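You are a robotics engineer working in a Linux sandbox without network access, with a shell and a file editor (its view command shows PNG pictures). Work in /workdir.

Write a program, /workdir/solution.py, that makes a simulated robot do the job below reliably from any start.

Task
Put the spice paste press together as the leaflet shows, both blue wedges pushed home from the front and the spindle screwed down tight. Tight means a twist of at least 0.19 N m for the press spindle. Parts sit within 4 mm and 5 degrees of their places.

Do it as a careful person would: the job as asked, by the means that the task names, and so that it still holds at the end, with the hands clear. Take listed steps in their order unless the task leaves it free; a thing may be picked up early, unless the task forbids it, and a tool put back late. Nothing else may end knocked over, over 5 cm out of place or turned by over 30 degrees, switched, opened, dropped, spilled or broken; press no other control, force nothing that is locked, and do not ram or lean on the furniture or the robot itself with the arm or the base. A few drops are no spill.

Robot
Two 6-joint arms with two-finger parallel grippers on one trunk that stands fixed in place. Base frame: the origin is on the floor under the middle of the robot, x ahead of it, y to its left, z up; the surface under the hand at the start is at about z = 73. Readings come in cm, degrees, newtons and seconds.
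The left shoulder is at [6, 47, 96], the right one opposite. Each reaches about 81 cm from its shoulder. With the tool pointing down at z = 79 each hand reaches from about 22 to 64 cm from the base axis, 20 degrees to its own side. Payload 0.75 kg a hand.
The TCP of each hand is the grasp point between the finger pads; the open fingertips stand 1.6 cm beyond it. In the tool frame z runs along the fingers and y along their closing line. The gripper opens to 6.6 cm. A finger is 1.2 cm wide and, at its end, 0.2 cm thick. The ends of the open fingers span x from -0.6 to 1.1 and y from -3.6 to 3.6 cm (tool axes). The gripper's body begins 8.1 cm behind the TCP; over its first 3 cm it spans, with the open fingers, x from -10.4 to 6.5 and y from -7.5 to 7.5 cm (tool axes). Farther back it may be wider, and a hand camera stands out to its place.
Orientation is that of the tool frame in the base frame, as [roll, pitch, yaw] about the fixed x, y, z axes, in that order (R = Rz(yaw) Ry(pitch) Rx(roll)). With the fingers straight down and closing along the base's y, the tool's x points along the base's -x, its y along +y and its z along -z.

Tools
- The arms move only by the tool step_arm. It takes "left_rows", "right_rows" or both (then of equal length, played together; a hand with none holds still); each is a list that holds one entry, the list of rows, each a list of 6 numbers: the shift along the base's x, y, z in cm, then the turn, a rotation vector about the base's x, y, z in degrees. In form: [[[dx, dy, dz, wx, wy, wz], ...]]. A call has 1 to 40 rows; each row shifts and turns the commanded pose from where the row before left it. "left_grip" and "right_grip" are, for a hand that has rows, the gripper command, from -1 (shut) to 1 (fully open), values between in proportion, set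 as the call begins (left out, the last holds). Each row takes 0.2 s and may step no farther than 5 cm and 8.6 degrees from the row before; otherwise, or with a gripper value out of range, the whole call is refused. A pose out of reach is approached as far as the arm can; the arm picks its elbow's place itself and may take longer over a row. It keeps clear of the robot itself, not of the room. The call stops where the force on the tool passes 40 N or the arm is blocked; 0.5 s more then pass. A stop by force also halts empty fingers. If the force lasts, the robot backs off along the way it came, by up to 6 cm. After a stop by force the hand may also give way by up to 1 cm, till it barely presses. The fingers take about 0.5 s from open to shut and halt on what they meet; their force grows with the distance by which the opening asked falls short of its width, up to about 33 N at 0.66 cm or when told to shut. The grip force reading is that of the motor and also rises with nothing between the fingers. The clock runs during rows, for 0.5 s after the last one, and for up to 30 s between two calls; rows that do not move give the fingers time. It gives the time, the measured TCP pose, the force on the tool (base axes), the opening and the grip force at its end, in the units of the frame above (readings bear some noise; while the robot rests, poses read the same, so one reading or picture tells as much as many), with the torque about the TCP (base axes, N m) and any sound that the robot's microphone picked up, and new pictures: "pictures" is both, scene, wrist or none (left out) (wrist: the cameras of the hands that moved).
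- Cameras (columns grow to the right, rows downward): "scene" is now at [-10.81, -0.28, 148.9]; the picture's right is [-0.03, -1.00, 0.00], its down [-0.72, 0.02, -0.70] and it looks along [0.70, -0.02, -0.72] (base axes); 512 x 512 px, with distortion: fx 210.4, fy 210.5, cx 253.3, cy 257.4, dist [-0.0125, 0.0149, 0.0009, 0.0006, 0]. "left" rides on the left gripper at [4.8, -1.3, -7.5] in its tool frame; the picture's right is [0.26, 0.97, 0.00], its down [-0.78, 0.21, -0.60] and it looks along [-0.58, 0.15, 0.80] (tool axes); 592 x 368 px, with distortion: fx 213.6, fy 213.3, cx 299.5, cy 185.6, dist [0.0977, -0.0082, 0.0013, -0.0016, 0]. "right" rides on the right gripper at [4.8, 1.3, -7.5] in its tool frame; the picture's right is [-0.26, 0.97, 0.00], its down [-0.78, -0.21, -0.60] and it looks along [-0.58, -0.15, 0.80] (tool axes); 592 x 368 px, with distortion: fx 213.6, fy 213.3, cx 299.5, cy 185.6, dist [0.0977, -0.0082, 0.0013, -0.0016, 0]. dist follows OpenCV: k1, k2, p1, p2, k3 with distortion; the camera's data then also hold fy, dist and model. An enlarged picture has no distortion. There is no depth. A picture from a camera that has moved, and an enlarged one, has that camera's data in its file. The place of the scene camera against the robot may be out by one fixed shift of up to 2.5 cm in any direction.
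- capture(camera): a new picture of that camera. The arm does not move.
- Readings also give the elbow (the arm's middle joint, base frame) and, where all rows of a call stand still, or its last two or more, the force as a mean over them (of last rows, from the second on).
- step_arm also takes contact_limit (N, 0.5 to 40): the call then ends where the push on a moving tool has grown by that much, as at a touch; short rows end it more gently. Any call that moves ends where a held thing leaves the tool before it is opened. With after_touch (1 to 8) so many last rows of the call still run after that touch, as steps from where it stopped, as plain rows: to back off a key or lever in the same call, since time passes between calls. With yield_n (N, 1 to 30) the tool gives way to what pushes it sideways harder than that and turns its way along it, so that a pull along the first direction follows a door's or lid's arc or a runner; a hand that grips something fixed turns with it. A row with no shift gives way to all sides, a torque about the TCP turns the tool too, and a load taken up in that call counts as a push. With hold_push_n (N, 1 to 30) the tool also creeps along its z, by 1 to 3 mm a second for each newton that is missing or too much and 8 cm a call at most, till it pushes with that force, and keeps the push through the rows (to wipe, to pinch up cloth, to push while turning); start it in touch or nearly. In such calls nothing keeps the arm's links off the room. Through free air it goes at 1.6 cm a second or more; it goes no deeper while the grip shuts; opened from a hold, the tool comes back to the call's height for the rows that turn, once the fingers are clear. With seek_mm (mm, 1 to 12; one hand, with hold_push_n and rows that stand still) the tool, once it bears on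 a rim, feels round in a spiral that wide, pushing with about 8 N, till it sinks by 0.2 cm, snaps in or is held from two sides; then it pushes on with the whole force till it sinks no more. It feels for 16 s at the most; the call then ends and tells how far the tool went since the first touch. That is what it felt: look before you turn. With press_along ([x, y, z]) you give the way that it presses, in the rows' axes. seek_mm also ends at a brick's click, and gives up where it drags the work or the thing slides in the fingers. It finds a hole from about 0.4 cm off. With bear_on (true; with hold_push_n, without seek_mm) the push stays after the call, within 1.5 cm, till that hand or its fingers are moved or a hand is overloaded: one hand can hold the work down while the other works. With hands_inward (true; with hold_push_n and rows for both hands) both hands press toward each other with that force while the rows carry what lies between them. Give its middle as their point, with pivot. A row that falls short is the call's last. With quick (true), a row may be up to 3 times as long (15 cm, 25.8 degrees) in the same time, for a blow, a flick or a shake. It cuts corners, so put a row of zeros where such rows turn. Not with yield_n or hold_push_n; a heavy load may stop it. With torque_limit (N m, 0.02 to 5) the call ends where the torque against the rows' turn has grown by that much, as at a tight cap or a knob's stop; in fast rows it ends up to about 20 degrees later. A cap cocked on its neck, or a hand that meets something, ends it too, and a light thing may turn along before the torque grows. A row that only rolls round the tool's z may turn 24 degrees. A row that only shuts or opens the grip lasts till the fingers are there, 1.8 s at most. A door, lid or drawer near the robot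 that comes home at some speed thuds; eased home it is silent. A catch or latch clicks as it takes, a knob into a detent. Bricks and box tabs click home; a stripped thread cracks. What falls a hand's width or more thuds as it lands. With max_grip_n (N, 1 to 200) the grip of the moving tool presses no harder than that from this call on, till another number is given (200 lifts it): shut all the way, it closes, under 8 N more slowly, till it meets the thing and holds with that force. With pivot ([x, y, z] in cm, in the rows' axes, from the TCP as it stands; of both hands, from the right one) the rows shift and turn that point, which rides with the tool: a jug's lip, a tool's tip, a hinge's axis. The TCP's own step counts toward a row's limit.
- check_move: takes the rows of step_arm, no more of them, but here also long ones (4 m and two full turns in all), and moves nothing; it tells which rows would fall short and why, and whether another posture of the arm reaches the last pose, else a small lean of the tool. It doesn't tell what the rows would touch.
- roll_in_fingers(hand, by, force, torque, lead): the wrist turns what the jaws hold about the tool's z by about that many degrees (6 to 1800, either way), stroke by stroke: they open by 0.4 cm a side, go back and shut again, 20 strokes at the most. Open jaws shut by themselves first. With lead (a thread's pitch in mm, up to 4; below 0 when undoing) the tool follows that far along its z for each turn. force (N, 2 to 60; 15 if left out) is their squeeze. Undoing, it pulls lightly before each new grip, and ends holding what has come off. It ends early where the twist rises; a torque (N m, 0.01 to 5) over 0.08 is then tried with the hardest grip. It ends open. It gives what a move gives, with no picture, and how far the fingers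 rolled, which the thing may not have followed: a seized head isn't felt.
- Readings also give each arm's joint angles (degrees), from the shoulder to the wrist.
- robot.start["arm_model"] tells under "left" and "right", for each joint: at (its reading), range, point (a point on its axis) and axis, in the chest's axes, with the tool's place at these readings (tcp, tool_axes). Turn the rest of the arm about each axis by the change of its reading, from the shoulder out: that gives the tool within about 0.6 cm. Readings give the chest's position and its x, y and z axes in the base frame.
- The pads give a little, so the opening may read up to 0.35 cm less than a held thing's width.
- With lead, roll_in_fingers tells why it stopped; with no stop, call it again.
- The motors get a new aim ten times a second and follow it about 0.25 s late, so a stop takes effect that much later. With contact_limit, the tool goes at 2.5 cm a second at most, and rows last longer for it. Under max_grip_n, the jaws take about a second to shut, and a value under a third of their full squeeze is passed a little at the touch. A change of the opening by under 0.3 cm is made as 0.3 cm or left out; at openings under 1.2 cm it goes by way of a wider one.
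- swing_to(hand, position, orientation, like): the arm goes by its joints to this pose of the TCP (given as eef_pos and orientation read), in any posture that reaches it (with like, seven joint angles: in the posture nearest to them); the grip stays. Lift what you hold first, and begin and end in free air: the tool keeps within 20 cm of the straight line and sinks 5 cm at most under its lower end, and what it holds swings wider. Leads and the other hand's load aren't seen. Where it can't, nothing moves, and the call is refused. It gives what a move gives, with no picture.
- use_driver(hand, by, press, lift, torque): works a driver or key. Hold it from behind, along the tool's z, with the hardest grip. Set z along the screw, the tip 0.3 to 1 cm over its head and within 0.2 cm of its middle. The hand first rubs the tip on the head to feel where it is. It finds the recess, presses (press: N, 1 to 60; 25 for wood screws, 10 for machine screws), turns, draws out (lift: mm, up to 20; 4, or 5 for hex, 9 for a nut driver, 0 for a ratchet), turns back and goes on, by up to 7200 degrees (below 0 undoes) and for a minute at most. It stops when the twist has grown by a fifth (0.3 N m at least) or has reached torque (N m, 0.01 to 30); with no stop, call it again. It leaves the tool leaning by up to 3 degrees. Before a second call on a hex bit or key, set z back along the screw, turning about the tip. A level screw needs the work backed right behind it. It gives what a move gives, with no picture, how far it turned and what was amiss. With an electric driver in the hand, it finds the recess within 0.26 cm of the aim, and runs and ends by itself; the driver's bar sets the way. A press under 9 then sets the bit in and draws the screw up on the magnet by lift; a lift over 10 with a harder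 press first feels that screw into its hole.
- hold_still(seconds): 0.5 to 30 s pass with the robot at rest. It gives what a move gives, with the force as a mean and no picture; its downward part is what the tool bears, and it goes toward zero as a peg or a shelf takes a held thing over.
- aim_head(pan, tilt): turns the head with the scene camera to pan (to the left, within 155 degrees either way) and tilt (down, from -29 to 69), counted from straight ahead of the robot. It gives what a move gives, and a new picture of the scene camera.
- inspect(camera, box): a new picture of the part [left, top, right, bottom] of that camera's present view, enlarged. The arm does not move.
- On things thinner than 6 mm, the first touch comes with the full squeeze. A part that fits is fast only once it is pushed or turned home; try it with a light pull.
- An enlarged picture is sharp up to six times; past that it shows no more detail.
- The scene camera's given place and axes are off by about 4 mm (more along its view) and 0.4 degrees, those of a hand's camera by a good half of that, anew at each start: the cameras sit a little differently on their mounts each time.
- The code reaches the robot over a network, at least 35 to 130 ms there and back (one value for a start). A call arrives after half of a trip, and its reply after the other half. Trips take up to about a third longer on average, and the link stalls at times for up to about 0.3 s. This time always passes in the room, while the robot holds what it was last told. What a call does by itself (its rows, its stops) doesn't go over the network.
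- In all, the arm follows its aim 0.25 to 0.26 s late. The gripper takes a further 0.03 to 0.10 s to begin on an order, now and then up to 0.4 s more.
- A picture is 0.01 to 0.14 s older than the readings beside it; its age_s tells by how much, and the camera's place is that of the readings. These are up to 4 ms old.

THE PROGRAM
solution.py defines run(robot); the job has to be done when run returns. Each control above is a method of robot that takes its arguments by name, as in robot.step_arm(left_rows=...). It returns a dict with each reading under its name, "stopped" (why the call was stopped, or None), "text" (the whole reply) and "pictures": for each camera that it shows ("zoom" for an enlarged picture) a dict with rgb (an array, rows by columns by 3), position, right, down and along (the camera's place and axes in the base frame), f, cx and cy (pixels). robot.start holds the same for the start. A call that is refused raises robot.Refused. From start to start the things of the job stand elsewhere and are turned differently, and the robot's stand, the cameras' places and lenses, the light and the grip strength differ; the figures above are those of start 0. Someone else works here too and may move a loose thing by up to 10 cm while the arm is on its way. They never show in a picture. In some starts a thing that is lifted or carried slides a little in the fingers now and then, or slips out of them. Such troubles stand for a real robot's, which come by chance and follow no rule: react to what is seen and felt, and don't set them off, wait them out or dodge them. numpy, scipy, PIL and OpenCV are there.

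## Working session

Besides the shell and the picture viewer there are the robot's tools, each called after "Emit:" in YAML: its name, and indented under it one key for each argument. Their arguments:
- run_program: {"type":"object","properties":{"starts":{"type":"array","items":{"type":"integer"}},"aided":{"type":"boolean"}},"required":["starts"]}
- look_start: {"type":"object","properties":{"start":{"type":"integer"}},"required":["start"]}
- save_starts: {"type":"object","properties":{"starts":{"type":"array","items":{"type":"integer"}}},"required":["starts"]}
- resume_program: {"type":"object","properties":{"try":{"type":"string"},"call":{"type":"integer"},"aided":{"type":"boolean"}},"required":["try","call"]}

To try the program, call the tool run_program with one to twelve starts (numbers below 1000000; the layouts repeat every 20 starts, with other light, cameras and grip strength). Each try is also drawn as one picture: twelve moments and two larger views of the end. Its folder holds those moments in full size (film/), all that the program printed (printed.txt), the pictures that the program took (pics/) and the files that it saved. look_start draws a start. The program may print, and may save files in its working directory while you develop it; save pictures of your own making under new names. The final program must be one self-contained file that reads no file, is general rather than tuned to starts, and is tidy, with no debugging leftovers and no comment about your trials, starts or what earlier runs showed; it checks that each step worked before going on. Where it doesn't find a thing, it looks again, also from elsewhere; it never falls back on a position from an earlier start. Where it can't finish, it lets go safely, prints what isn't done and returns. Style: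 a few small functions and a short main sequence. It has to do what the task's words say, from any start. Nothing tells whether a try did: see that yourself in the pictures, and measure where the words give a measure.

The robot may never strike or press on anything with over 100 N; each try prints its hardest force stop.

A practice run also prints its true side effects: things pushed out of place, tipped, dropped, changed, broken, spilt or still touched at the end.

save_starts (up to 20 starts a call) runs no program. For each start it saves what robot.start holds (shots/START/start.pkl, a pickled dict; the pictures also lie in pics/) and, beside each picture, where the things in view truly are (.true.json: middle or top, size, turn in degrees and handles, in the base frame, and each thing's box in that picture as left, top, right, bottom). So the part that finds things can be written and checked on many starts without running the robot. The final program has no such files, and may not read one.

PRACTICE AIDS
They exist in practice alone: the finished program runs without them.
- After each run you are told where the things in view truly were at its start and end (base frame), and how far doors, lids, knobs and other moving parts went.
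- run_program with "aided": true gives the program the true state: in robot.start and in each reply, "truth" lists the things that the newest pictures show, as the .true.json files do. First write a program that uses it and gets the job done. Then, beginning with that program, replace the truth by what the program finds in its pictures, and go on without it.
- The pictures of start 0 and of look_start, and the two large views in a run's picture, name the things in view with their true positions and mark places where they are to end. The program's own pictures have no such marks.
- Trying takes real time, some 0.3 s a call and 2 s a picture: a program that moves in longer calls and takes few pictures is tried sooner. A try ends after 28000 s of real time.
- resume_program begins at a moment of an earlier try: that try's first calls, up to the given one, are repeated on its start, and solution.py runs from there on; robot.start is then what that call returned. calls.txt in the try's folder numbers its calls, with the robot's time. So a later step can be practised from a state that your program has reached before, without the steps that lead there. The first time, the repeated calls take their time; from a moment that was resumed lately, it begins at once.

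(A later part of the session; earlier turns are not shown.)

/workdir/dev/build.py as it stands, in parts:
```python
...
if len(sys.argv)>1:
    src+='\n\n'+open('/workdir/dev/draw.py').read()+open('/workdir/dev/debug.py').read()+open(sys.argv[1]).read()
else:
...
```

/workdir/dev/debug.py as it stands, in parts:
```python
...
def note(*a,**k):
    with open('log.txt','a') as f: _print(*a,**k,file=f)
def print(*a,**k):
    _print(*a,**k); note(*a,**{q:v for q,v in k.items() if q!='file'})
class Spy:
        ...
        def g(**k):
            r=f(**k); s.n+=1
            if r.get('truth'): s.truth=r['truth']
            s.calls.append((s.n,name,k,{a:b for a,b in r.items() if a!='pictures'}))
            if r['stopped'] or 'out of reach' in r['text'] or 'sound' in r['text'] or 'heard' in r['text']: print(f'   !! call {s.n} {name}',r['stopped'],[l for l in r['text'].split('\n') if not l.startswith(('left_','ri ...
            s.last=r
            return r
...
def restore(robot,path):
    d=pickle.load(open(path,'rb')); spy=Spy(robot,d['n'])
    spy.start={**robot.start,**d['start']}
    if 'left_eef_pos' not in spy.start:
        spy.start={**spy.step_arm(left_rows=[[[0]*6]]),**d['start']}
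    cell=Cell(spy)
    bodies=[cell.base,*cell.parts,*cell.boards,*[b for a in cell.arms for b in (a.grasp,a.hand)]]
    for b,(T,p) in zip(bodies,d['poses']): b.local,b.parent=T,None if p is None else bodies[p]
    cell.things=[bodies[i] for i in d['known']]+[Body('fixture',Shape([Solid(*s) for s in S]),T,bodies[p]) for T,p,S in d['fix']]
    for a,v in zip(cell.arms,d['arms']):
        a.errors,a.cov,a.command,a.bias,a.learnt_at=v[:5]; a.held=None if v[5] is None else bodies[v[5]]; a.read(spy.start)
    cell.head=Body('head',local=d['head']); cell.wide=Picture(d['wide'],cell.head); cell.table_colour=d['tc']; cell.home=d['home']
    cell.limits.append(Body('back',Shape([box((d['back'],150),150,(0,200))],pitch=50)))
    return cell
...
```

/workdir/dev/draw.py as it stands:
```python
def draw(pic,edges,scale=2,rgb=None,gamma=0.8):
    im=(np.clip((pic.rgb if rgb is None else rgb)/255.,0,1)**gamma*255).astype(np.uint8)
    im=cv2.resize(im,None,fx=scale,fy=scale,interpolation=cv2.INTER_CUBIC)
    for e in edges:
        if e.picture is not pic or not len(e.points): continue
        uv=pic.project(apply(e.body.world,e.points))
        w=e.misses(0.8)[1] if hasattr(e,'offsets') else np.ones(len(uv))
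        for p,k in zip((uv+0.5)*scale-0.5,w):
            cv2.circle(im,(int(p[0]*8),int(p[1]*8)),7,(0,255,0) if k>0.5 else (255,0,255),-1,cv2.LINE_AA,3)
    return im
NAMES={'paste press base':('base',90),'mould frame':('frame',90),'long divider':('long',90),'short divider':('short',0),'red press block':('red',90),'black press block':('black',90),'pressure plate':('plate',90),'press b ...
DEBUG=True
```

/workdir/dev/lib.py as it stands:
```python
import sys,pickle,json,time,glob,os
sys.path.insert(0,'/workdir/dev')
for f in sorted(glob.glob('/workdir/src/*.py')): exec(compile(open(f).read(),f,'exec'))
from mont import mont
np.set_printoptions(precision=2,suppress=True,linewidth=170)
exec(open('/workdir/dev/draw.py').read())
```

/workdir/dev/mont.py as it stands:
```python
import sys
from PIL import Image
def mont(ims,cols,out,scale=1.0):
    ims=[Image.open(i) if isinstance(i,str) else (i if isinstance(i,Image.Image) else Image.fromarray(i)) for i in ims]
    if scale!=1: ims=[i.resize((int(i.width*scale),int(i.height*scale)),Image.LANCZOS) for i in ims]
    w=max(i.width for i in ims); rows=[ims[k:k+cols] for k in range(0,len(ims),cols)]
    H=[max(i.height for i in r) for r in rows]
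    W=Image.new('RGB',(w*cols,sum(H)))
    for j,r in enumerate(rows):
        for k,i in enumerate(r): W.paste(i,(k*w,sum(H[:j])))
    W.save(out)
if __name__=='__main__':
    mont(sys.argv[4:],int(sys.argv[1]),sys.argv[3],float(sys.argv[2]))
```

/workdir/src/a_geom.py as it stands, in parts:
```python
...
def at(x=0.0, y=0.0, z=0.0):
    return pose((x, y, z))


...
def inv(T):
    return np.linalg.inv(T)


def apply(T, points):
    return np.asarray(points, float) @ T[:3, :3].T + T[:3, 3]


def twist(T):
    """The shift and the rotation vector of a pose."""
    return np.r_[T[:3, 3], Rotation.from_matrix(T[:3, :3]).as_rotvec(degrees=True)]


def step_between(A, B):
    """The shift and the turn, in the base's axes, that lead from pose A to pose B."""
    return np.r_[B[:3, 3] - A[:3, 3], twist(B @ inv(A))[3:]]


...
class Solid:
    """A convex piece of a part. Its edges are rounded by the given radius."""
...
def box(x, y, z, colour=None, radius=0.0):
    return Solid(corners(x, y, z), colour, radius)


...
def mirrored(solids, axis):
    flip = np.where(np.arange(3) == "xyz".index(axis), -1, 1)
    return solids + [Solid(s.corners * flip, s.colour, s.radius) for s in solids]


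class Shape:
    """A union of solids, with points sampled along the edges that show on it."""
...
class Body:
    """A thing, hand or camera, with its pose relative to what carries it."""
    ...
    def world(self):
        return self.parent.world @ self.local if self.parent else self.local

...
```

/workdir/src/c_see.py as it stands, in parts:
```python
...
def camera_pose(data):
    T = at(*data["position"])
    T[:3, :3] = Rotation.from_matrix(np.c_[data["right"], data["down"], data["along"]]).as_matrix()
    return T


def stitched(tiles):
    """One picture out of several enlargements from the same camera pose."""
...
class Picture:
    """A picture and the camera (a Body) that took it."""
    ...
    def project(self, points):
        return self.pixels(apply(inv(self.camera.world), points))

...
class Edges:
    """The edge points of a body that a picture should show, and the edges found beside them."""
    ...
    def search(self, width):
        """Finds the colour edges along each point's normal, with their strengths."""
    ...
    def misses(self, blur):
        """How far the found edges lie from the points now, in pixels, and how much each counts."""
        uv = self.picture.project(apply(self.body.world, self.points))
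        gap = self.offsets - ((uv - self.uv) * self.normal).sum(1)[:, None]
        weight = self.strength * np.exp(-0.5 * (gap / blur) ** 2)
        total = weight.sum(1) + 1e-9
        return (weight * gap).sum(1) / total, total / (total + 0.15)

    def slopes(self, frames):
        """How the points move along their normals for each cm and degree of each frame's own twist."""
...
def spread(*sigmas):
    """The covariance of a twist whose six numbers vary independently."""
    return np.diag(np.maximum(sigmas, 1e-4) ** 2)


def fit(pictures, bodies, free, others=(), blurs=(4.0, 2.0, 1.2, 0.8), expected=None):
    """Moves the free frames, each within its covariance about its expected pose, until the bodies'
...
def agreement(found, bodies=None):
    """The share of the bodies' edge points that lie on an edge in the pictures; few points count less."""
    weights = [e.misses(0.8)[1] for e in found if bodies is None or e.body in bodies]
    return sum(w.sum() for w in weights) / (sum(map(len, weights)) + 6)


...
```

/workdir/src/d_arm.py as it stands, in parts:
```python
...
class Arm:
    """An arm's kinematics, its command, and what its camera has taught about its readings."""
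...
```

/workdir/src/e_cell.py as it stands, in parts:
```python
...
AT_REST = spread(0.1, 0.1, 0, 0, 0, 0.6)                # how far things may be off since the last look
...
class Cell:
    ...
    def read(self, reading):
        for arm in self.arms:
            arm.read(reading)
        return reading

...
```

Emit:
resume_program:
  try: "014_start0"
  call: 109

```text
start 0: the program ran to its end; ended at 143 s after 9 calls; force stops 0; side effects: rp board a is still touched; picture: runs/015_start0/film.png
truly, at the start (base frame, cm): paste press base middle [52.0, 2.0, 80.7], turned -90.0 degrees; mould frame middle [64.2, 37.5, 75.5], turned -90.0 degrees; long divider middle [54.5, 37.5, 75.5], turned -90.0 degrees; short divider middle [48.8, 37.5, 75.5], turned -90.0 degrees; red press block middle [48.4, -17.4, 76.1], turned 2.0 degrees; red press block middle [49.0, -32.2, 76.1], turned 2.0 degrees; black press block middle [48.7, -24.8, 76.1], turned 2.0 degrees; black press block middle [49.3, -39.6, 76.1], turned 2.0 degrees; pressure plate middle [66.0, -27.7, 74.9], turned -88.0 degrees; press beam middle [57.5, -28.1, 74.9], turned -88.0 degrees; locking wedge middle [51.9, 25.0, 74.7], turned -90.0 degrees; locking wedge middle [51.9, 19.8, 74.7], turned -90.0 degrees; press spindle middle [64.5, 22.0, 77.9], turned -90.0 degrees; parts board middle [58.0, 31.5, 75.4], turned -90.0 degrees; parts board middle [57.5, -28.1, 73.4], turned -88.0 degrees
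truly, at the end (base frame, cm): paste press base middle [32.8, 2.7, 80.7], turned -87.0 degrees; mould frame middle [32.9, 2.7, 78.2], turned 93.0 degrees; long divider middle [54.7, 37.5, 75.5], turned -90.0 degrees; short divider middle [49.0, 37.5, 75.5], turned -90.0 degrees; red press block middle [48.4, -17.4, 76.1], turned 2.0 degrees; red press block middle [49.0, -32.2, 76.1], turned 2.0 degrees; black press block middle [48.7, -24.8, 76.1], turned 2.0 degrees; black press block middle [49.3, -39.6, 76.1], turned 2.0 degrees; pressure plate middle [66.0, -27.7, 74.9], turned -88.0 degrees; press beam middle [57.5, -28.1, 74.9], turned -88.0 degrees; locking wedge middle [52.0, 25.0, 74.7], turned -90.0 degrees; locking wedge middle [52.0, 19.8, 74.7], turned -90.0 degrees; press spindle middle [64.6, 21.9, 77.9], turned -90.0 degrees; parts board middle [58.1, 31.5, 75.4], turned -90.0 degrees; paste press leaflet middle [82.7, 29.8, 86.3], turned -90.0 degrees
grip long divider left at [ 0.   -2.05  3.2 ] x [ 0. -1.  0.] z [ 0.  0. -1.] turn 0 cost 1.30
closed 2.06 0.4
Traceback (most recent call last):
  File "solution.py", line 1203, in run
    try: main(robot,spy)
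         ~~~~^^^^^^^^^^^
  File "solution.py", line 1212, in run
    mount(cell,part); checkpoint(cell,'mounted '+part.name)
    ~~~~~^^^^^^^^^^^
  File "solution.py", line 1113, in mount
    arm, turn = pick(cell, part)
                ~~~~^^^^^^^^^^^^
  File "solution.py", line 1059, in pick
    raise Lost(f"the fingers missed the {part.name}")
<run_path>.Lost: the fingers missed the long divider
real time 133
```

```bash
cd /workdir/runs/015_start0; cat log.txt | head; ls; python3 - <<'E'
import cv2,glob,numpy as np
f=sorted(glob.glob('look*.jpg'))
cv2.imwrite('/tmp/a.jpg',np.vstack([cv2.imread(x) for x in f]))
E
```

```text
grip long divider left at [ 0.   -2.05  3.2 ] x [ 0. -1.  0.] z [ 0.  0. -1.] turn 0 cost 1.30
    look@113 l [0.74/524] d[-0.05 -0.18 -0.05  0.5  -0.44  0.07] s[0.31 0.63]
    look@116 l [0.75/393] d[ 0.02  0.01 -0.02  0.25 -0.08  0.01] s[0.15 0.35]
closed 2.06 0.4
real time 133
calls.pkl
calls.txt
film
film.png
log.txt
look0113.jpg
look0116.jpg
pics
printed.txt
solution.py
```

View /tmp/a.jpg

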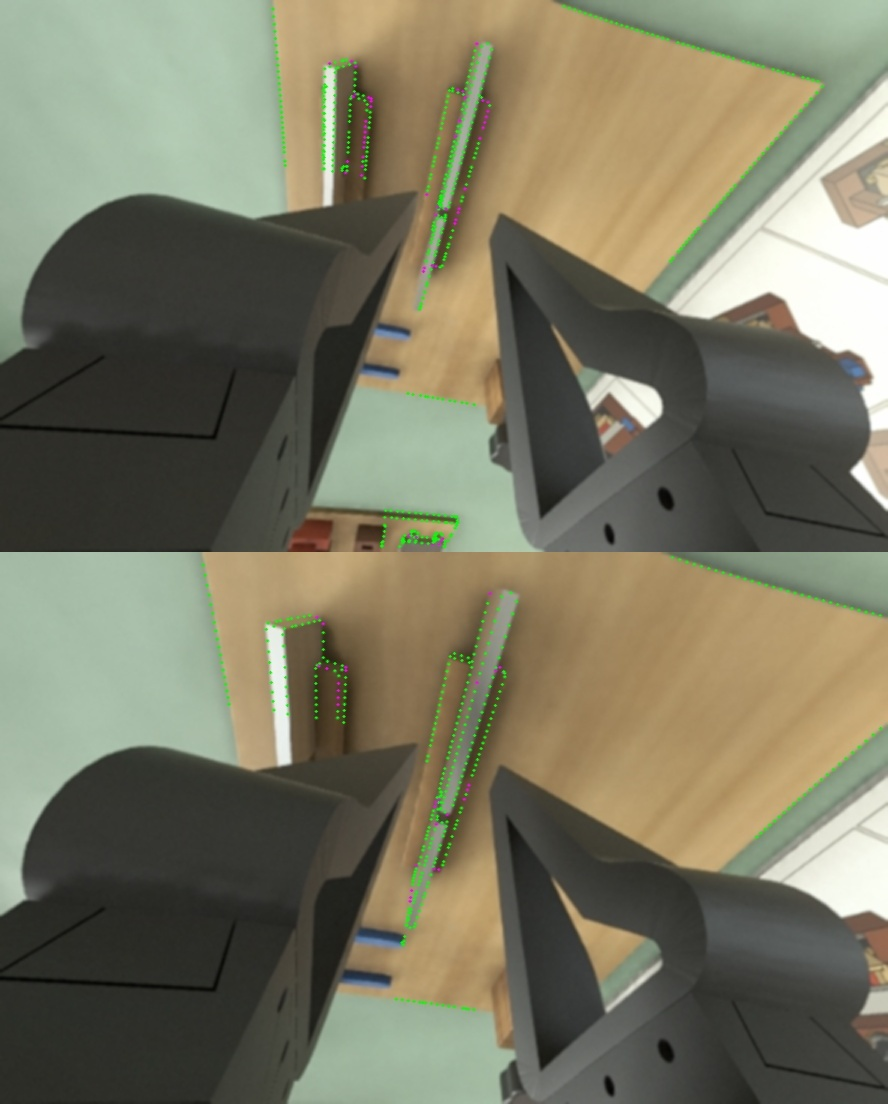

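```bash
cd /workdir; cat > dev/calls.py <<'E'
import pickle,sys,numpy as np
np.set_printoptions(precision=2,suppress=True,linewidth=200)
d=pickle.load(open(f'/workdir/runs/{sys.argv[1]}/calls.pkl','rb'))[0]
a,b=int(sys.argv[2]),int(sys.argv[3]); 
for n,name,k,r in d:
    if a<=n<=b:
        if name in('capture','inspect'): continue
        for s in ('left','right'):
            if s+'_rows' in k or k.get('hand')==s:
                rows=np.array(k[s+'_rows'][0]) if s+'_rows' in k else np.zeros((1,6))
                print(n,name[:5],s[0],len(rows),rows.sum(0),{a:(round(b,2) if isinstance(b,float) else b) for a,b in k.items() if 'rows' not in a},'->',np.array(r[s+'_eef_pos']),np.array(r[s+'_orientation']),'F',np.array(r[s+'_force']),'w',r[s+'_width'],r['stopped'] or '')
E
python3 dev/calls.py 015_start0 110 120
```

```text
110 step_ l 1 [0 0 0 0 0 0] {'left_grip': -0.21} -> [37.7   5.51 84.09] [-178.5   -0.1   95.7] F [-3.8  3.3 -5.7] w 2.62 
111 step_ l 3 [-0.05  0.07  4.14 -0.02 -0.03  0.12] {} -> [37.79  5.36 88.04] [-178.4   -0.2   95.6] F [-1.5  0.8 -5.9] w 2.62 
112 step_ l 12 [16.65 34.91 -4.02  2.73 -0.54 -3.72] {} -> [54.42 39.89 84.74] [-178.3   -0.3   92.4] F [14.6 -2.3 -2.7] w 2.62 
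114 step_ l 5 [-0.44 -0.4  -7.1   0.42  1.63  0.04] {} -> [54.35 39.73 79.87] [-179.2   -0.2   92.4] F [3.8 0.1 3.6] w 2.62 
115 step_ l 3 [ 0.48 -0.    0.21 -0.27 -0.13  0.41] {} -> [54.29 39.7  79.6 ] [-178.6   -0.3   92.4] F [-12.7   2.    2. ] w 2.62 
117 step_ l 4 [-0.19  0.12 -3.36  0.27 -0.27 -0.05] {} -> [54.63 39.65 76.54] [-179.5   -0.1   92.4] F [ 4.1 -0.3  2.5] w 2.62 
118 step_ l 1 [0 0 0 0 0 0] {'left_grip': -1.0} -> [54.65 39.65 76.49] [-179.7   -0.2   92.4] F [ 4.8 -1.   4.8] w 2.06 
```

View /workdir/runs/015_start0/film.png

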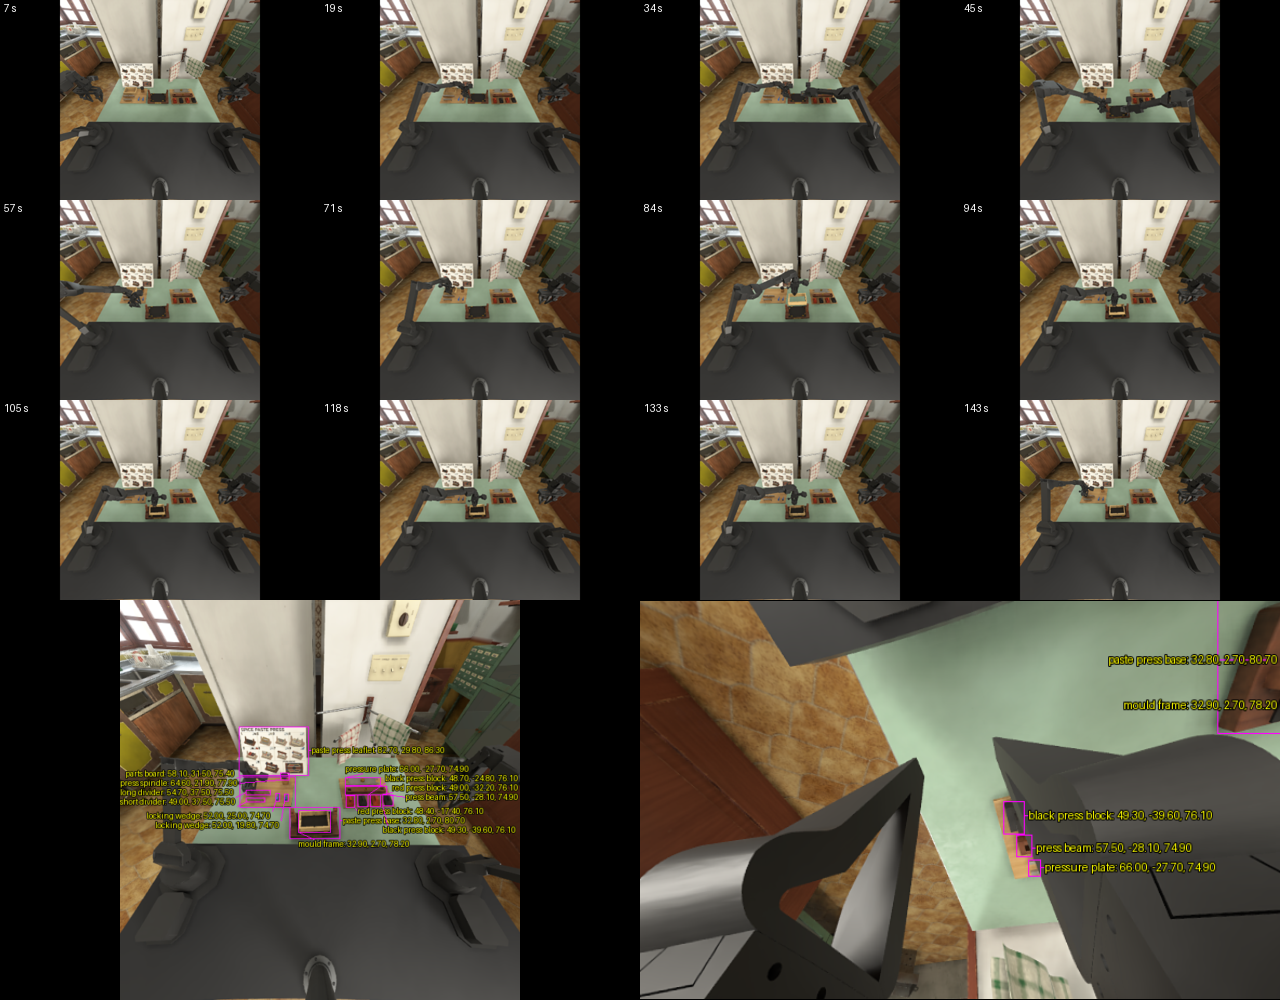

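```bash
cd /workdir; python3 - <<'E'
exec(open('dev/lib.py').read())
for r in ('014_start0','015_start0'):
    c=pickle.load(open(f'runs/{r}/calls.pkl','rb'))[1]
    for side,j,rep,loc,ag in c[:14]: print(side[0],j.round(0),rep[:3,3],step_between(rep,loc),round(ag,2))
E
grep -n "look@\|closed\|grip" runs/014_start0/printed.txt | head -20
```

```text
l [-25.  44.  68. -32.  61.  80.] [53.53 15.16 84.73] [ 1.63 -0.81  0.29 -0.39 -2.18 -2.22] 0.73
l [-27.  45.  72. -34.  54.  79.] [51.96 13.04 81.67] [ 1.59 -0.84  0.24 -0.5  -2.28 -2.02] 0.74
r [ 48.  40.  75. -30.  48.  65.] [49.6  -9.07 84.78] [ 1.28  0.15  0.54  1.47 -1.85 -1.39] 0.77
r [ 47.  47.  71. -29.  46.  62.] [51.08 -9.   80.28] [ 1.23  0.11  0.49  1.49 -1.81 -1.22] 0.76
l [ -12.   48.   56.   -0.   78. -106.] [59.32 35.32 84.43] [ 1.84 -0.82  0.31  0.35 -0.88 -2.69] 0.71
l [ -12.   50.   61.   -1.   69. -105.] [59.32 35.31 79.7 ] [ 1.84 -0.81  0.29  0.45 -1.   -2.69] 0.73
l [ -12.   50.   60.   -0.   71. -105.] [59.16 35.46 80.75] [ 1.88 -0.85  0.41  0.34 -1.16 -2.73] 0.68
l [-53.  38.  58.  -0.  85.  32.] [37.92  5.08 92.89] [ 1.46 -1.15  0.42 -1.   -1.31 -2.71] 0.78
l [-52.  37.  60.  -1.  84.  32.] [37.8   5.53 92.87] [ 1.45 -1.16  0.45 -0.95 -1.32 -2.74] 0.77
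l [-53.  38.  65.  -0.  78.  32.] [37.62  5.52 89.35] [ 1.45 -1.18  0.41 -0.91 -1.27 -2.83] 0.76
l [-52.  40.  68.  -1.  72.  32.] [37.67  5.57 85.73] [ 1.46 -1.16  0.38 -1.01 -1.31 -2.75] 0.78
l [-52.  44.  71.  -1.  67.  32.] [37.52  5.63 81.43] [ 1.4  -1.19  0.44 -0.81 -1.37 -2.81] 0.75
l [-52.  44.  70.  -1.  67.  32.] [37.79  5.56 81.61] [ 1.4  -1.21  0.46 -0.74 -1.35 -2.8 ] 0.75
l [-53.  45.  70.  -0.  66.  32.] [37.51  5.39 80.54] [ 1.38 -1.19  0.45 -0.79 -1.58 -2.8 ] 0.75
l [-8. 35. 79. -0. 67. 79.] [54.42 39.89 84.74] [ 1.8  -0.86  0.43 -0.22 -1.01 -2.79] 0.74
l [-9. 40. 82.  0. 60. 79.] [54.29 39.7  79.6 ] [ 1.82 -0.84  0.41 -0.26 -0.76 -2.83] 0.75
1:grip base left at [0.   9.7  6.17] x [ 0.    0.87 -0.5 ] z [ 0.   -0.5  -0.87] turn 0 cost 0.60
2:    look@10 l [0.73/823] d[-0.85  1.63  0.09 -0.82 -0.31  3.01] s[2.19 2.67]
3:    look@12 l [0.74/635] d[ 0.02 -0.04  0.02 -0.2  -0.06 -0.09] s[0.16 0.34]
4:grip base right at [  0.3  -10.     5.47] x [-0.87  0.   -0.5 ] z [ 0.5   0.   -0.87] turn 0 cost 0.60
5:    look@20 r [0.77/969] d[-1.38  0.15  0.15 -0.59 -1.83  1.94] s[2.27 2.36]
6:    look@23 r [0.76/551] d[ 0.12 -0.05 -0.01 -0.12  0.01 -0.08] s[0.17 0.34]
12:grip mould frame left at [-4.8  -2.15  3.2 ] x [ 0. -1.  0.] z [ 0.  0. -1.] turn 180 cost 0.00
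13:    look@41 l [0.71/583] d[ 0.11 -0.08 -0.05 -0.68 -0.48  0.67] s[0.52 0.94]
14:    look@43 l [0.73/456] d[-0.03  0.05  0.    0.06 -0.1  -0.  ] s[0.16 0.37]
15:closed 0.72 0.8
16:    look@47 l [0.67/248 held 0.68/122] d[ 0.05 -0.05 -0.12  0.16  0.08  0.06] s[0.1  0.22] grasp[ 0.05  0.1   0.01 -0.01  0.63  0.29]
18:    look@52 l [0.70/97 held 0.72/128] [0.78/1580 held 0.77/501] d[-0.32  0.12 -0.05 -0.21 -0.29  0.31] s[0.43 0.76] grasp[0.07 0.06 0.11 0.3  0.64 0.16]
19:    look@55 l [0.63/117 held 0.71/127] [0.78/1607 held 0.79/498] d[-0.02 -0.02 -0.03 -0.    0.04  0.04] s[0.09 0.24] grasp[0.09 0.09 0.13 0.36 0.57 0.12]
21:    look@58 l [0.68/68 held 0.72/127] [0.76/1640 held 0.77/507] d[-0.   -0.01  0.02 -0.01  0.01  0.07] s[0.13 0.31] grasp[0.1  0.1  0.14 0.35 0.46 0.14]
23:    look@61 l [0.70/57 held 0.76/116] [0.77/1494 held 0.78/484] d[ 0.03  0.01 -0.   -0.05 -0.13 -0.08] s[0.13 0.31] grasp[0.06 0.11 0.14 0.41 0.63 0.13]
25:    look@68 l [0.74/58 held 0.73/122] [0.75/1269 held 0.75/491] d[-0.02 -0.05 -0.1  -0.13  0.16  0.04] s[0.13 0.32] grasp[0.06 0.1  0.15 0.41 0.51 0.07]
27:    look@74 l [0.68/32 held 0.73/136] [0.75/1282 held 0.75/490] d[-0.02 -0.01 -0.02  0.01  0.06 -0.01] s[0.06 0.19] grasp[0.1  0.07 0.15 0.43 0.46 0.11]
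29:    look@81 l [0.78/69 held 0.70/123] [0.75/1260 held 0.76/490] d[ 0.02 -0.01 -0.   -0.25 -0.06 -0.  ] s[0.08 0.21] grasp[0.06 0.11 0.13 0.4  0.43 0.04]
31:    look@88 l [0.76/50 held 0.71/131] [0.75/1264 held 0.76/491] d[ 0.    0.01 -0.02 -0.06  0.02  0.01] s[0.06 0.19] grasp[0.09 0.08 0.12 0.41 0.48 0.03]
33:    look@95 l [0.75/51 held 0.70/128] [0.75/1270 held 0.75/491] d[-0.03 -0.01 -0.03 -0.03  0.05  0.  ] s[0.06 0.18] grasp[0.08 0.09 0.15 0.37 0.55 0.14]
```

```bash
cd /workdir; ls runs/015_start0/pics | tail -8; python3 - <<'E'
import cv2,glob,numpy as np
f=sorted(glob.glob('/workdir/runs/015_start0/pics/*left.png'))[-2:]
a=[cv2.resize(cv2.imread(x)[0:230,160:380],None,fx=3,fy=3,interpolation=cv2.INTER_CUBIC) for x in f]
cv2.imwrite('/tmp/a.jpg',np.hstack(a))
E
```

```text
131_zoom.json
131_zoom.png
136_left.json
136_left.png
140_left.json
140_left.png
```

View /tmp/a.jpg

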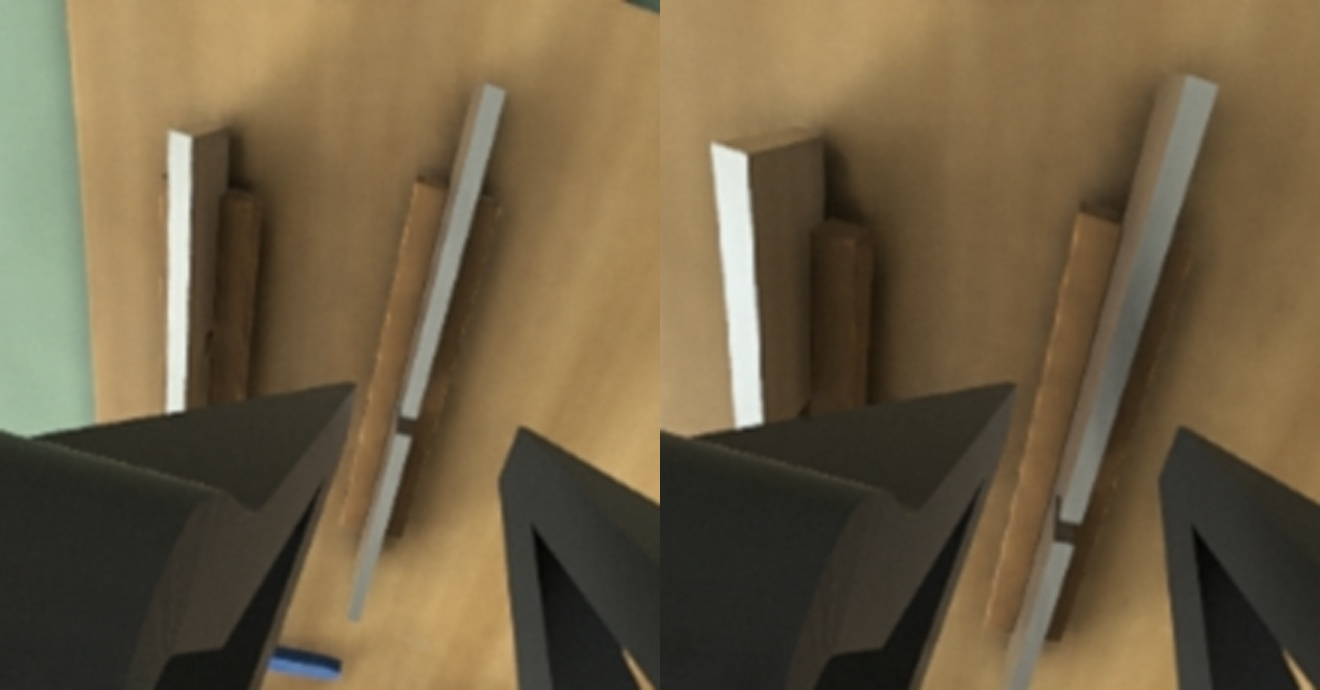

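```bash
cd /workdir; cat > dev/offline.py <<'E'
exec(open('/workdir/dev/lib.py').read())
exec(open('/workdir/dev/debug.py').read().replace("open('log.txt','a')","open('/dev/null','a')"))
def loadpic(path):
    d=json.load(open(path[:-4]+'.json')); d['rgb']=cv2.imread(path)[:,:,::-1]; return d
class Fake:
    Refused=Exception
    def __init__(s,start): s.start=start
def reading(run,n):
    for k,name,a,r in pickle.load(open(f'/workdir/runs/{run}/calls.pkl','rb'))[0][::-1]:
        if k<=n and 'left_eef_pos' in r: return r
def cell_at(cp,run,n): return restore(Fake(reading(run,n)),cp)
E
python3 - <<'E'
exec(open('dev/offline.py').read())
print(json.load(open('runs/015_start0/pics/140_left.json')))
cell=cell_at('runs/014_start0/cp0109.pkl','015_start0',116)
C=pickle.load(open('runs/015_start0/calls.pkl','rb'))[1]
pics=[]
for (side,j,rep,loc,ag),f in zip(C,('136','140')):
    d=loadpic(f'runs/015_start0/pics/{f}_left.png')
    pics.append(Picture(d,Body('c',local=loc@inv(rep)@camera_pose(d))))
z=stitched([loadpic(f'runs/012_start0/pics/00{k}_zoom.png') for k in (5,6,7)])
ov=Picture(z,cell.head)
long,short=cell.parts[1:3]
fx=[t for t in cell.things if t.name=='fixture']
th=[t for t in cell.things if t is not cell.parts[0] and t is not cell.base]
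fit(pics+[ov],th,{p.camera:spread(.2,.2,.2,.5,.5,.5) for p in pics}|{t:AT_REST for t in th if isinstance(t,Thing)},blurs=(3,2,1.2,.8))
for h in (0.8,1.05,1.2,1.4,1.6,1.8,2.0):
    fx[0].shape=Shape(mirrored([box((0.22,1.02),5,(0,h),'oak',0.1)],'x')); fx[1].shape=Shape(mirrored([box(3.5,(0.22,1.02),(0,h),'oak',0.1)],'y'))
    out=[]
    for p in pics+[ov]:
        E=[Edges(p,b,th,2) for b in fx[:2]]
        for e in E: e.search(3)
        out.append(agreement(E))
    print(h,np.array(out))
uv=ov.project(long.world[:3,3]).astype(int)
cv2.imwrite('/tmp/a.jpg',cv2.resize(z['rgb'][uv[1]-70:uv[1]+80,uv[0]-130:uv[0]+130,::-1],None,fx=4,fy=4,interpolation=cv2.INTER_CUBIC))
E
```

```text
{'position': [53.0, 44.38, 87.22], 'right': [0.9547, 0.2967, -0.0221], 'down': [0.2528, -0.7696, 0.5863], 'along': [0.1571, -0.5654, -0.8098], 'f': 213.6, 'cx': 299.5, 'cy': 185.6, 'fy': 213.3, 'dist': [0.0977, -0.0082, 0.0013, -0.0016, 0], 'model': 'radial', 'age_s': 0.023}
0.8 [0.51 0.5  0.43]
1.05 [0.51 0.55 0.69]
1.2 [0.51 0.56 0.63]
1.4 [0.47 0.51 0.55]
1.6 [0.45 0.46 0.56]
1.8 [0.42 0.41 0.52]
2.0 [0.41 0.32 0.44]
```

View /tmp/a.jpg

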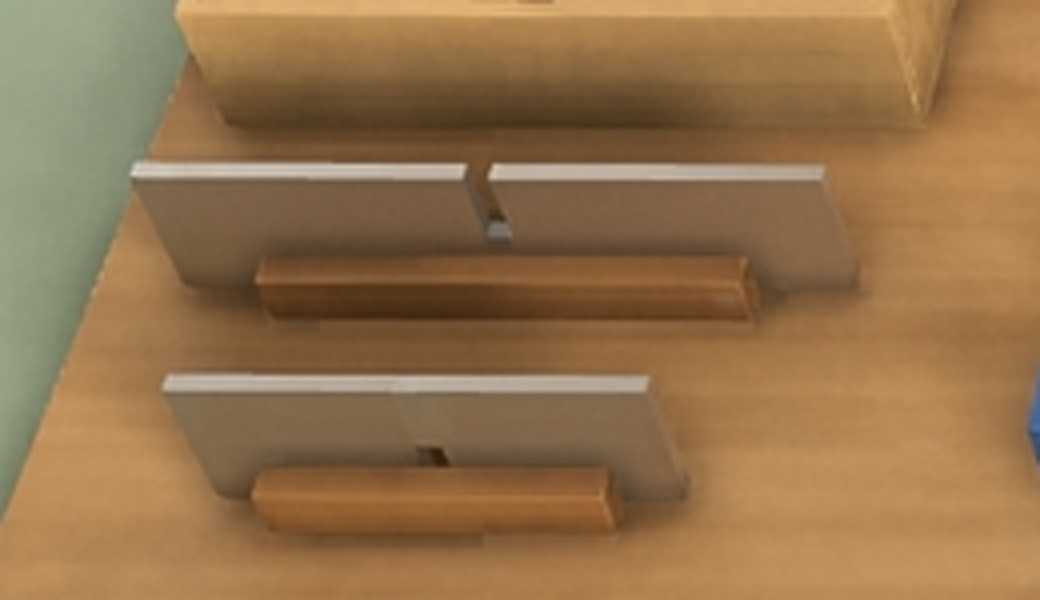

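```bash
cd /workdir; ls shots | tr '\n' ' '; python3 - <<'E'
exec(open('dev/offline.py').read())
ims=[]
for s in (0,1,2,3):
    st=pickle.load(open(f'shots/{s}/start.pkl','rb'))
    for side in ('left',):
        arm=Arm(side,st); d=st['pictures'][side]
        p=Picture(d,Body('c',local=inv(arm.reported)@camera_pose(d),parent=arm.hand))
        E=[Edges(p,f) for f in arm.fingers]
        im=draw(p,E,4,rgb=d['rgb'].astype(float),gamma=0.6)
        ims.append(im[4*110:4*260,4*200:4*440])
        print(twist(p.camera.local),arm.width)
cv2.imwrite('/tmp/a.jpg',np.vstack([np.hstack(ims[:2]),np.hstack(ims[2:])])[:,:,::-1])
E
```

```text
0 1 10 11 12 13 14 15 16 17 18 19 2 3 4 5 6 7 8 9 [  4.77  -1.24  -7.52 -31.19 -23.95  72.48] 6.6
[  4.75  -1.26  -7.54 -31.21 -23.95  72.48] 6.6
[  4.77  -1.25  -7.55 -31.12 -24.01  72.43] 6.6
[  4.79  -1.31  -7.52 -31.14 -24.01  72.37] 6.6
```

View /tmp/a.jpg

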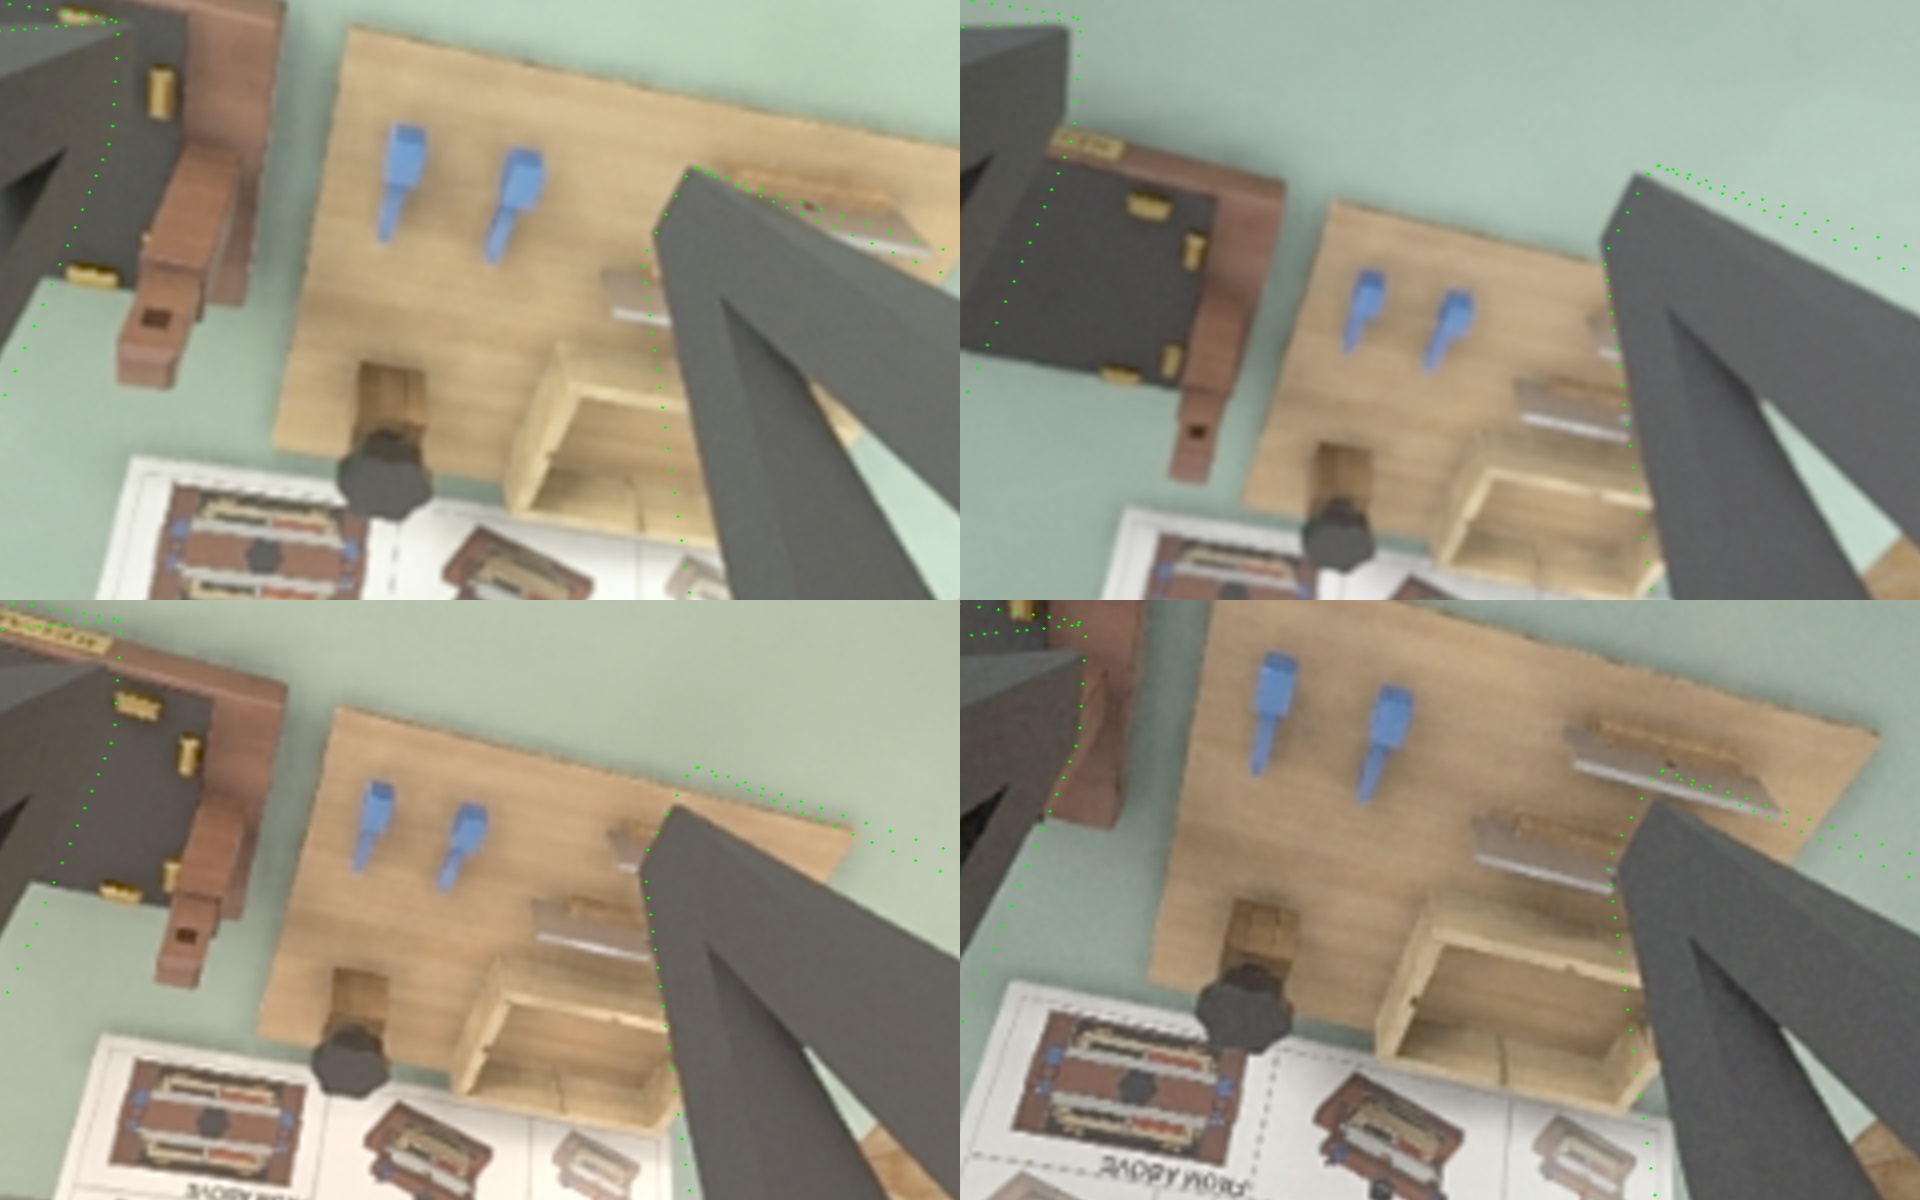

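```bash
cd /workdir; cat > /tmp/fing.py <<'E'
exec(open('/workdir/dev/offline.py').read())
from scipy.optimize import least_squares
ZB=-2.2
def cs(th,side):
    x0,x1,t,zt,a0,a1,b0,b1,T,yi,yb=th
    return np.array([(x0,yi,zt),(x1,yi,zt),(x0,t,zt),(x1,t,zt),(a0,yb,ZB),(a1,yb,ZB),(b0,T,ZB),(b1,T,ZB)])*(1,side,1)
th=np.array([-0.3,0.9,0.15,1.6,-1.4,2.0,-1.2,1.9,1.6,0,0])
mounts={s:[] for s in('left','right')}
data=[]
for s in range(20):
    st=pickle.load(open(f'shots/{s}/start.pkl','rb'))
    for side in ('left','right'):
        arm=Arm(side,st); d=st['pictures'][side]; M=inv(arm.reported)@camera_pose(d)
        mounts[side].append(twist(M))
        data.append([side,Picture(d,Body('c',local=M)),M,6.6,d['rgb']])
for s in mounts: print(s,np.mean(mounts[s],0),np.std(mounts[s],0))
COV=spread(.25,.25,.5,.25,.25,.25)
for it in range(7):
    shapes={sd:Shape([Solid(cs(th,sd))],0.15) for sd in (1,-1)}
    A=np.zeros((11,11)); b=np.zeros(11); ags=[]; offs=[]; blur=(5,4,3,2,1.2,.8,.8)[it]; Es=[]
    for side,p,M,w,_ in data:
        fs=[Body('f',shapes[sd],at(y=sd*w/2)) for sd in (1,-1)]
        p.camera.local=M
        found,_=fit([p],fs,{p.camera:COV},blurs=[x for x in (8,5,3,2,1.2,.8) if x>=blur])
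        Es.append(found); ags.append(agreement(found)); offs.append(twist(inv(M)@p.camera.local))
        H=np.zeros((17,17)); g=np.zeros(17); H[11:,11:]=np.linalg.inv(COV); g[11:]=-H[11:,11:]@offs[-1]
        for e in found:
            sd=1 if e.body is fs[0] else -1
            src=e.body.shape.source[e.index]; i,j,t=src[:,1].astype(int),src[:,2].astype(int),src[:,3:]
            def uv(q):
                c=cs(q,sd); return p.project(apply(e.body.world,c[i]+t*(c[j]-c[i])))
            J=np.stack([((uv(th+1e-3*v)-uv(th))*e.normal).sum(1)/1e-3 for v in np.eye(11)],1)
            J=np.c_[J,e.slopes([p.camera])]
            m,wt=e.misses(blur); wt=wt/(1.5*blur)**2
            H+=J.T*wt@J; g+=J.T*wt@m
        K=H[:11,11:]@np.linalg.inv(H[11:,11:]); A+=H[:11,:11]-K@H[11:,:11]; b+=g[:11]-K@g[11:]
    P=np.diag(1/np.array([.3,.3,.05,.02,.5,.5,.5,.5,.5,.01,.01])**2); th0=np.array([-0.3,0.9,0.15,1.6,-1.4,2.0,-1.2,1.9,1.6,0,0])
    th=th+np.linalg.solve(A+P,b-P@(th-th0))
    print(it,th,np.mean(ags).round(2),np.min(ags).round(2),np.mean(offs,0),np.std(offs,0))
print(np.array(offs)[:2])
ims=[draw(d[1],E,3,rgb=d[4].astype(float),gamma=0.6)[3*90:3*300,3*140:3*480] for d,E in zip(data[:4],Es)]
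cv2.imwrite('/tmp/a.jpg',cv2.resize(np.vstack([np.hstack(ims[:2]),np.hstack(ims[2:])])[:,:,::-1],None,fx=.75,fy=.75,interpolation=cv2.INTER_AREA))
E
python3 /tmp/fing.py
```

```text
left [  4.77  -1.26  -7.53 -31.17 -23.98  72.44] [0.02 0.02 0.01 0.06 0.05 0.05]
right [  4.75   1.27  -7.52 -25.69 -33.37 100.81] [0.04 0.05 0.02 0.07 0.08 0.06]
0 [-0.2   0.85  0.13  1.61 -1.27  2.03 -1.53  1.75  1.62 -0.01  0.01] 0.23 0.18 [ 0.06 -0.04  0.05  0.02 -0.    0.04] [0.15 0.1  0.24 0.04 0.05 0.16]
1 [-0.11  0.85  0.14  1.61 -1.12  2.1  -1.69  1.72  1.61 -0.01  0.01] 0.29 0.19 [ 0.06  0.04 -0.01  0.02 -0.    0.02] [0.16 0.11 0.23 0.03 0.04 0.11]
2 [-0.08  0.86  0.1   1.6  -1.04  2.12 -1.79  1.69  1.6  -0.02  0.02] 0.34 0.22 [ 0.06  0.04 -0.04  0.03 -0.    0.01] [0.17 0.11 0.27 0.05 0.04 0.16]
3 [-0.08  0.88  0.04  1.59 -0.98  2.12 -1.85  1.68  1.59 -0.02  0.03] 0.39 0.29 [ 0.06  0.03 -0.04  0.03 -0.    0.01] [0.17 0.11 0.27 0.08 0.06 0.3 ]
4 [-0.08  0.9  -0.02  1.57 -0.95  2.11 -1.89  1.66  1.6  -0.03  0.04] 0.43 0.32 [ 0.04  0.03 -0.02  0.05  0.01 -0.02] [0.18 0.11 0.25 0.11 0.12 0.38]
5 [-0.1   0.9  -0.04  1.57 -0.93  2.09 -1.91  1.66  1.6  -0.03  0.04] 0.4 0.31 [ 0.05  0.03 -0.04  0.03  0.02  0.  ] [0.18 0.12 0.26 0.12 0.14 0.39]
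6 [-0.04  0.91 -0.07  1.57 -0.91  2.09 -1.93  1.66  1.59 -0.03  0.04] 0.4 0.32 [ 0.05  0.05 -0.06  0.05  0.01 -0.01] [0.19 0.12 0.25 0.13 0.15 0.39]
[[-0.04  0.12 -0.06 -0.28 -0.03 -0.31]
 [ 0.08  0.16 -0.24 -0.25  0.19  0.48]]
```

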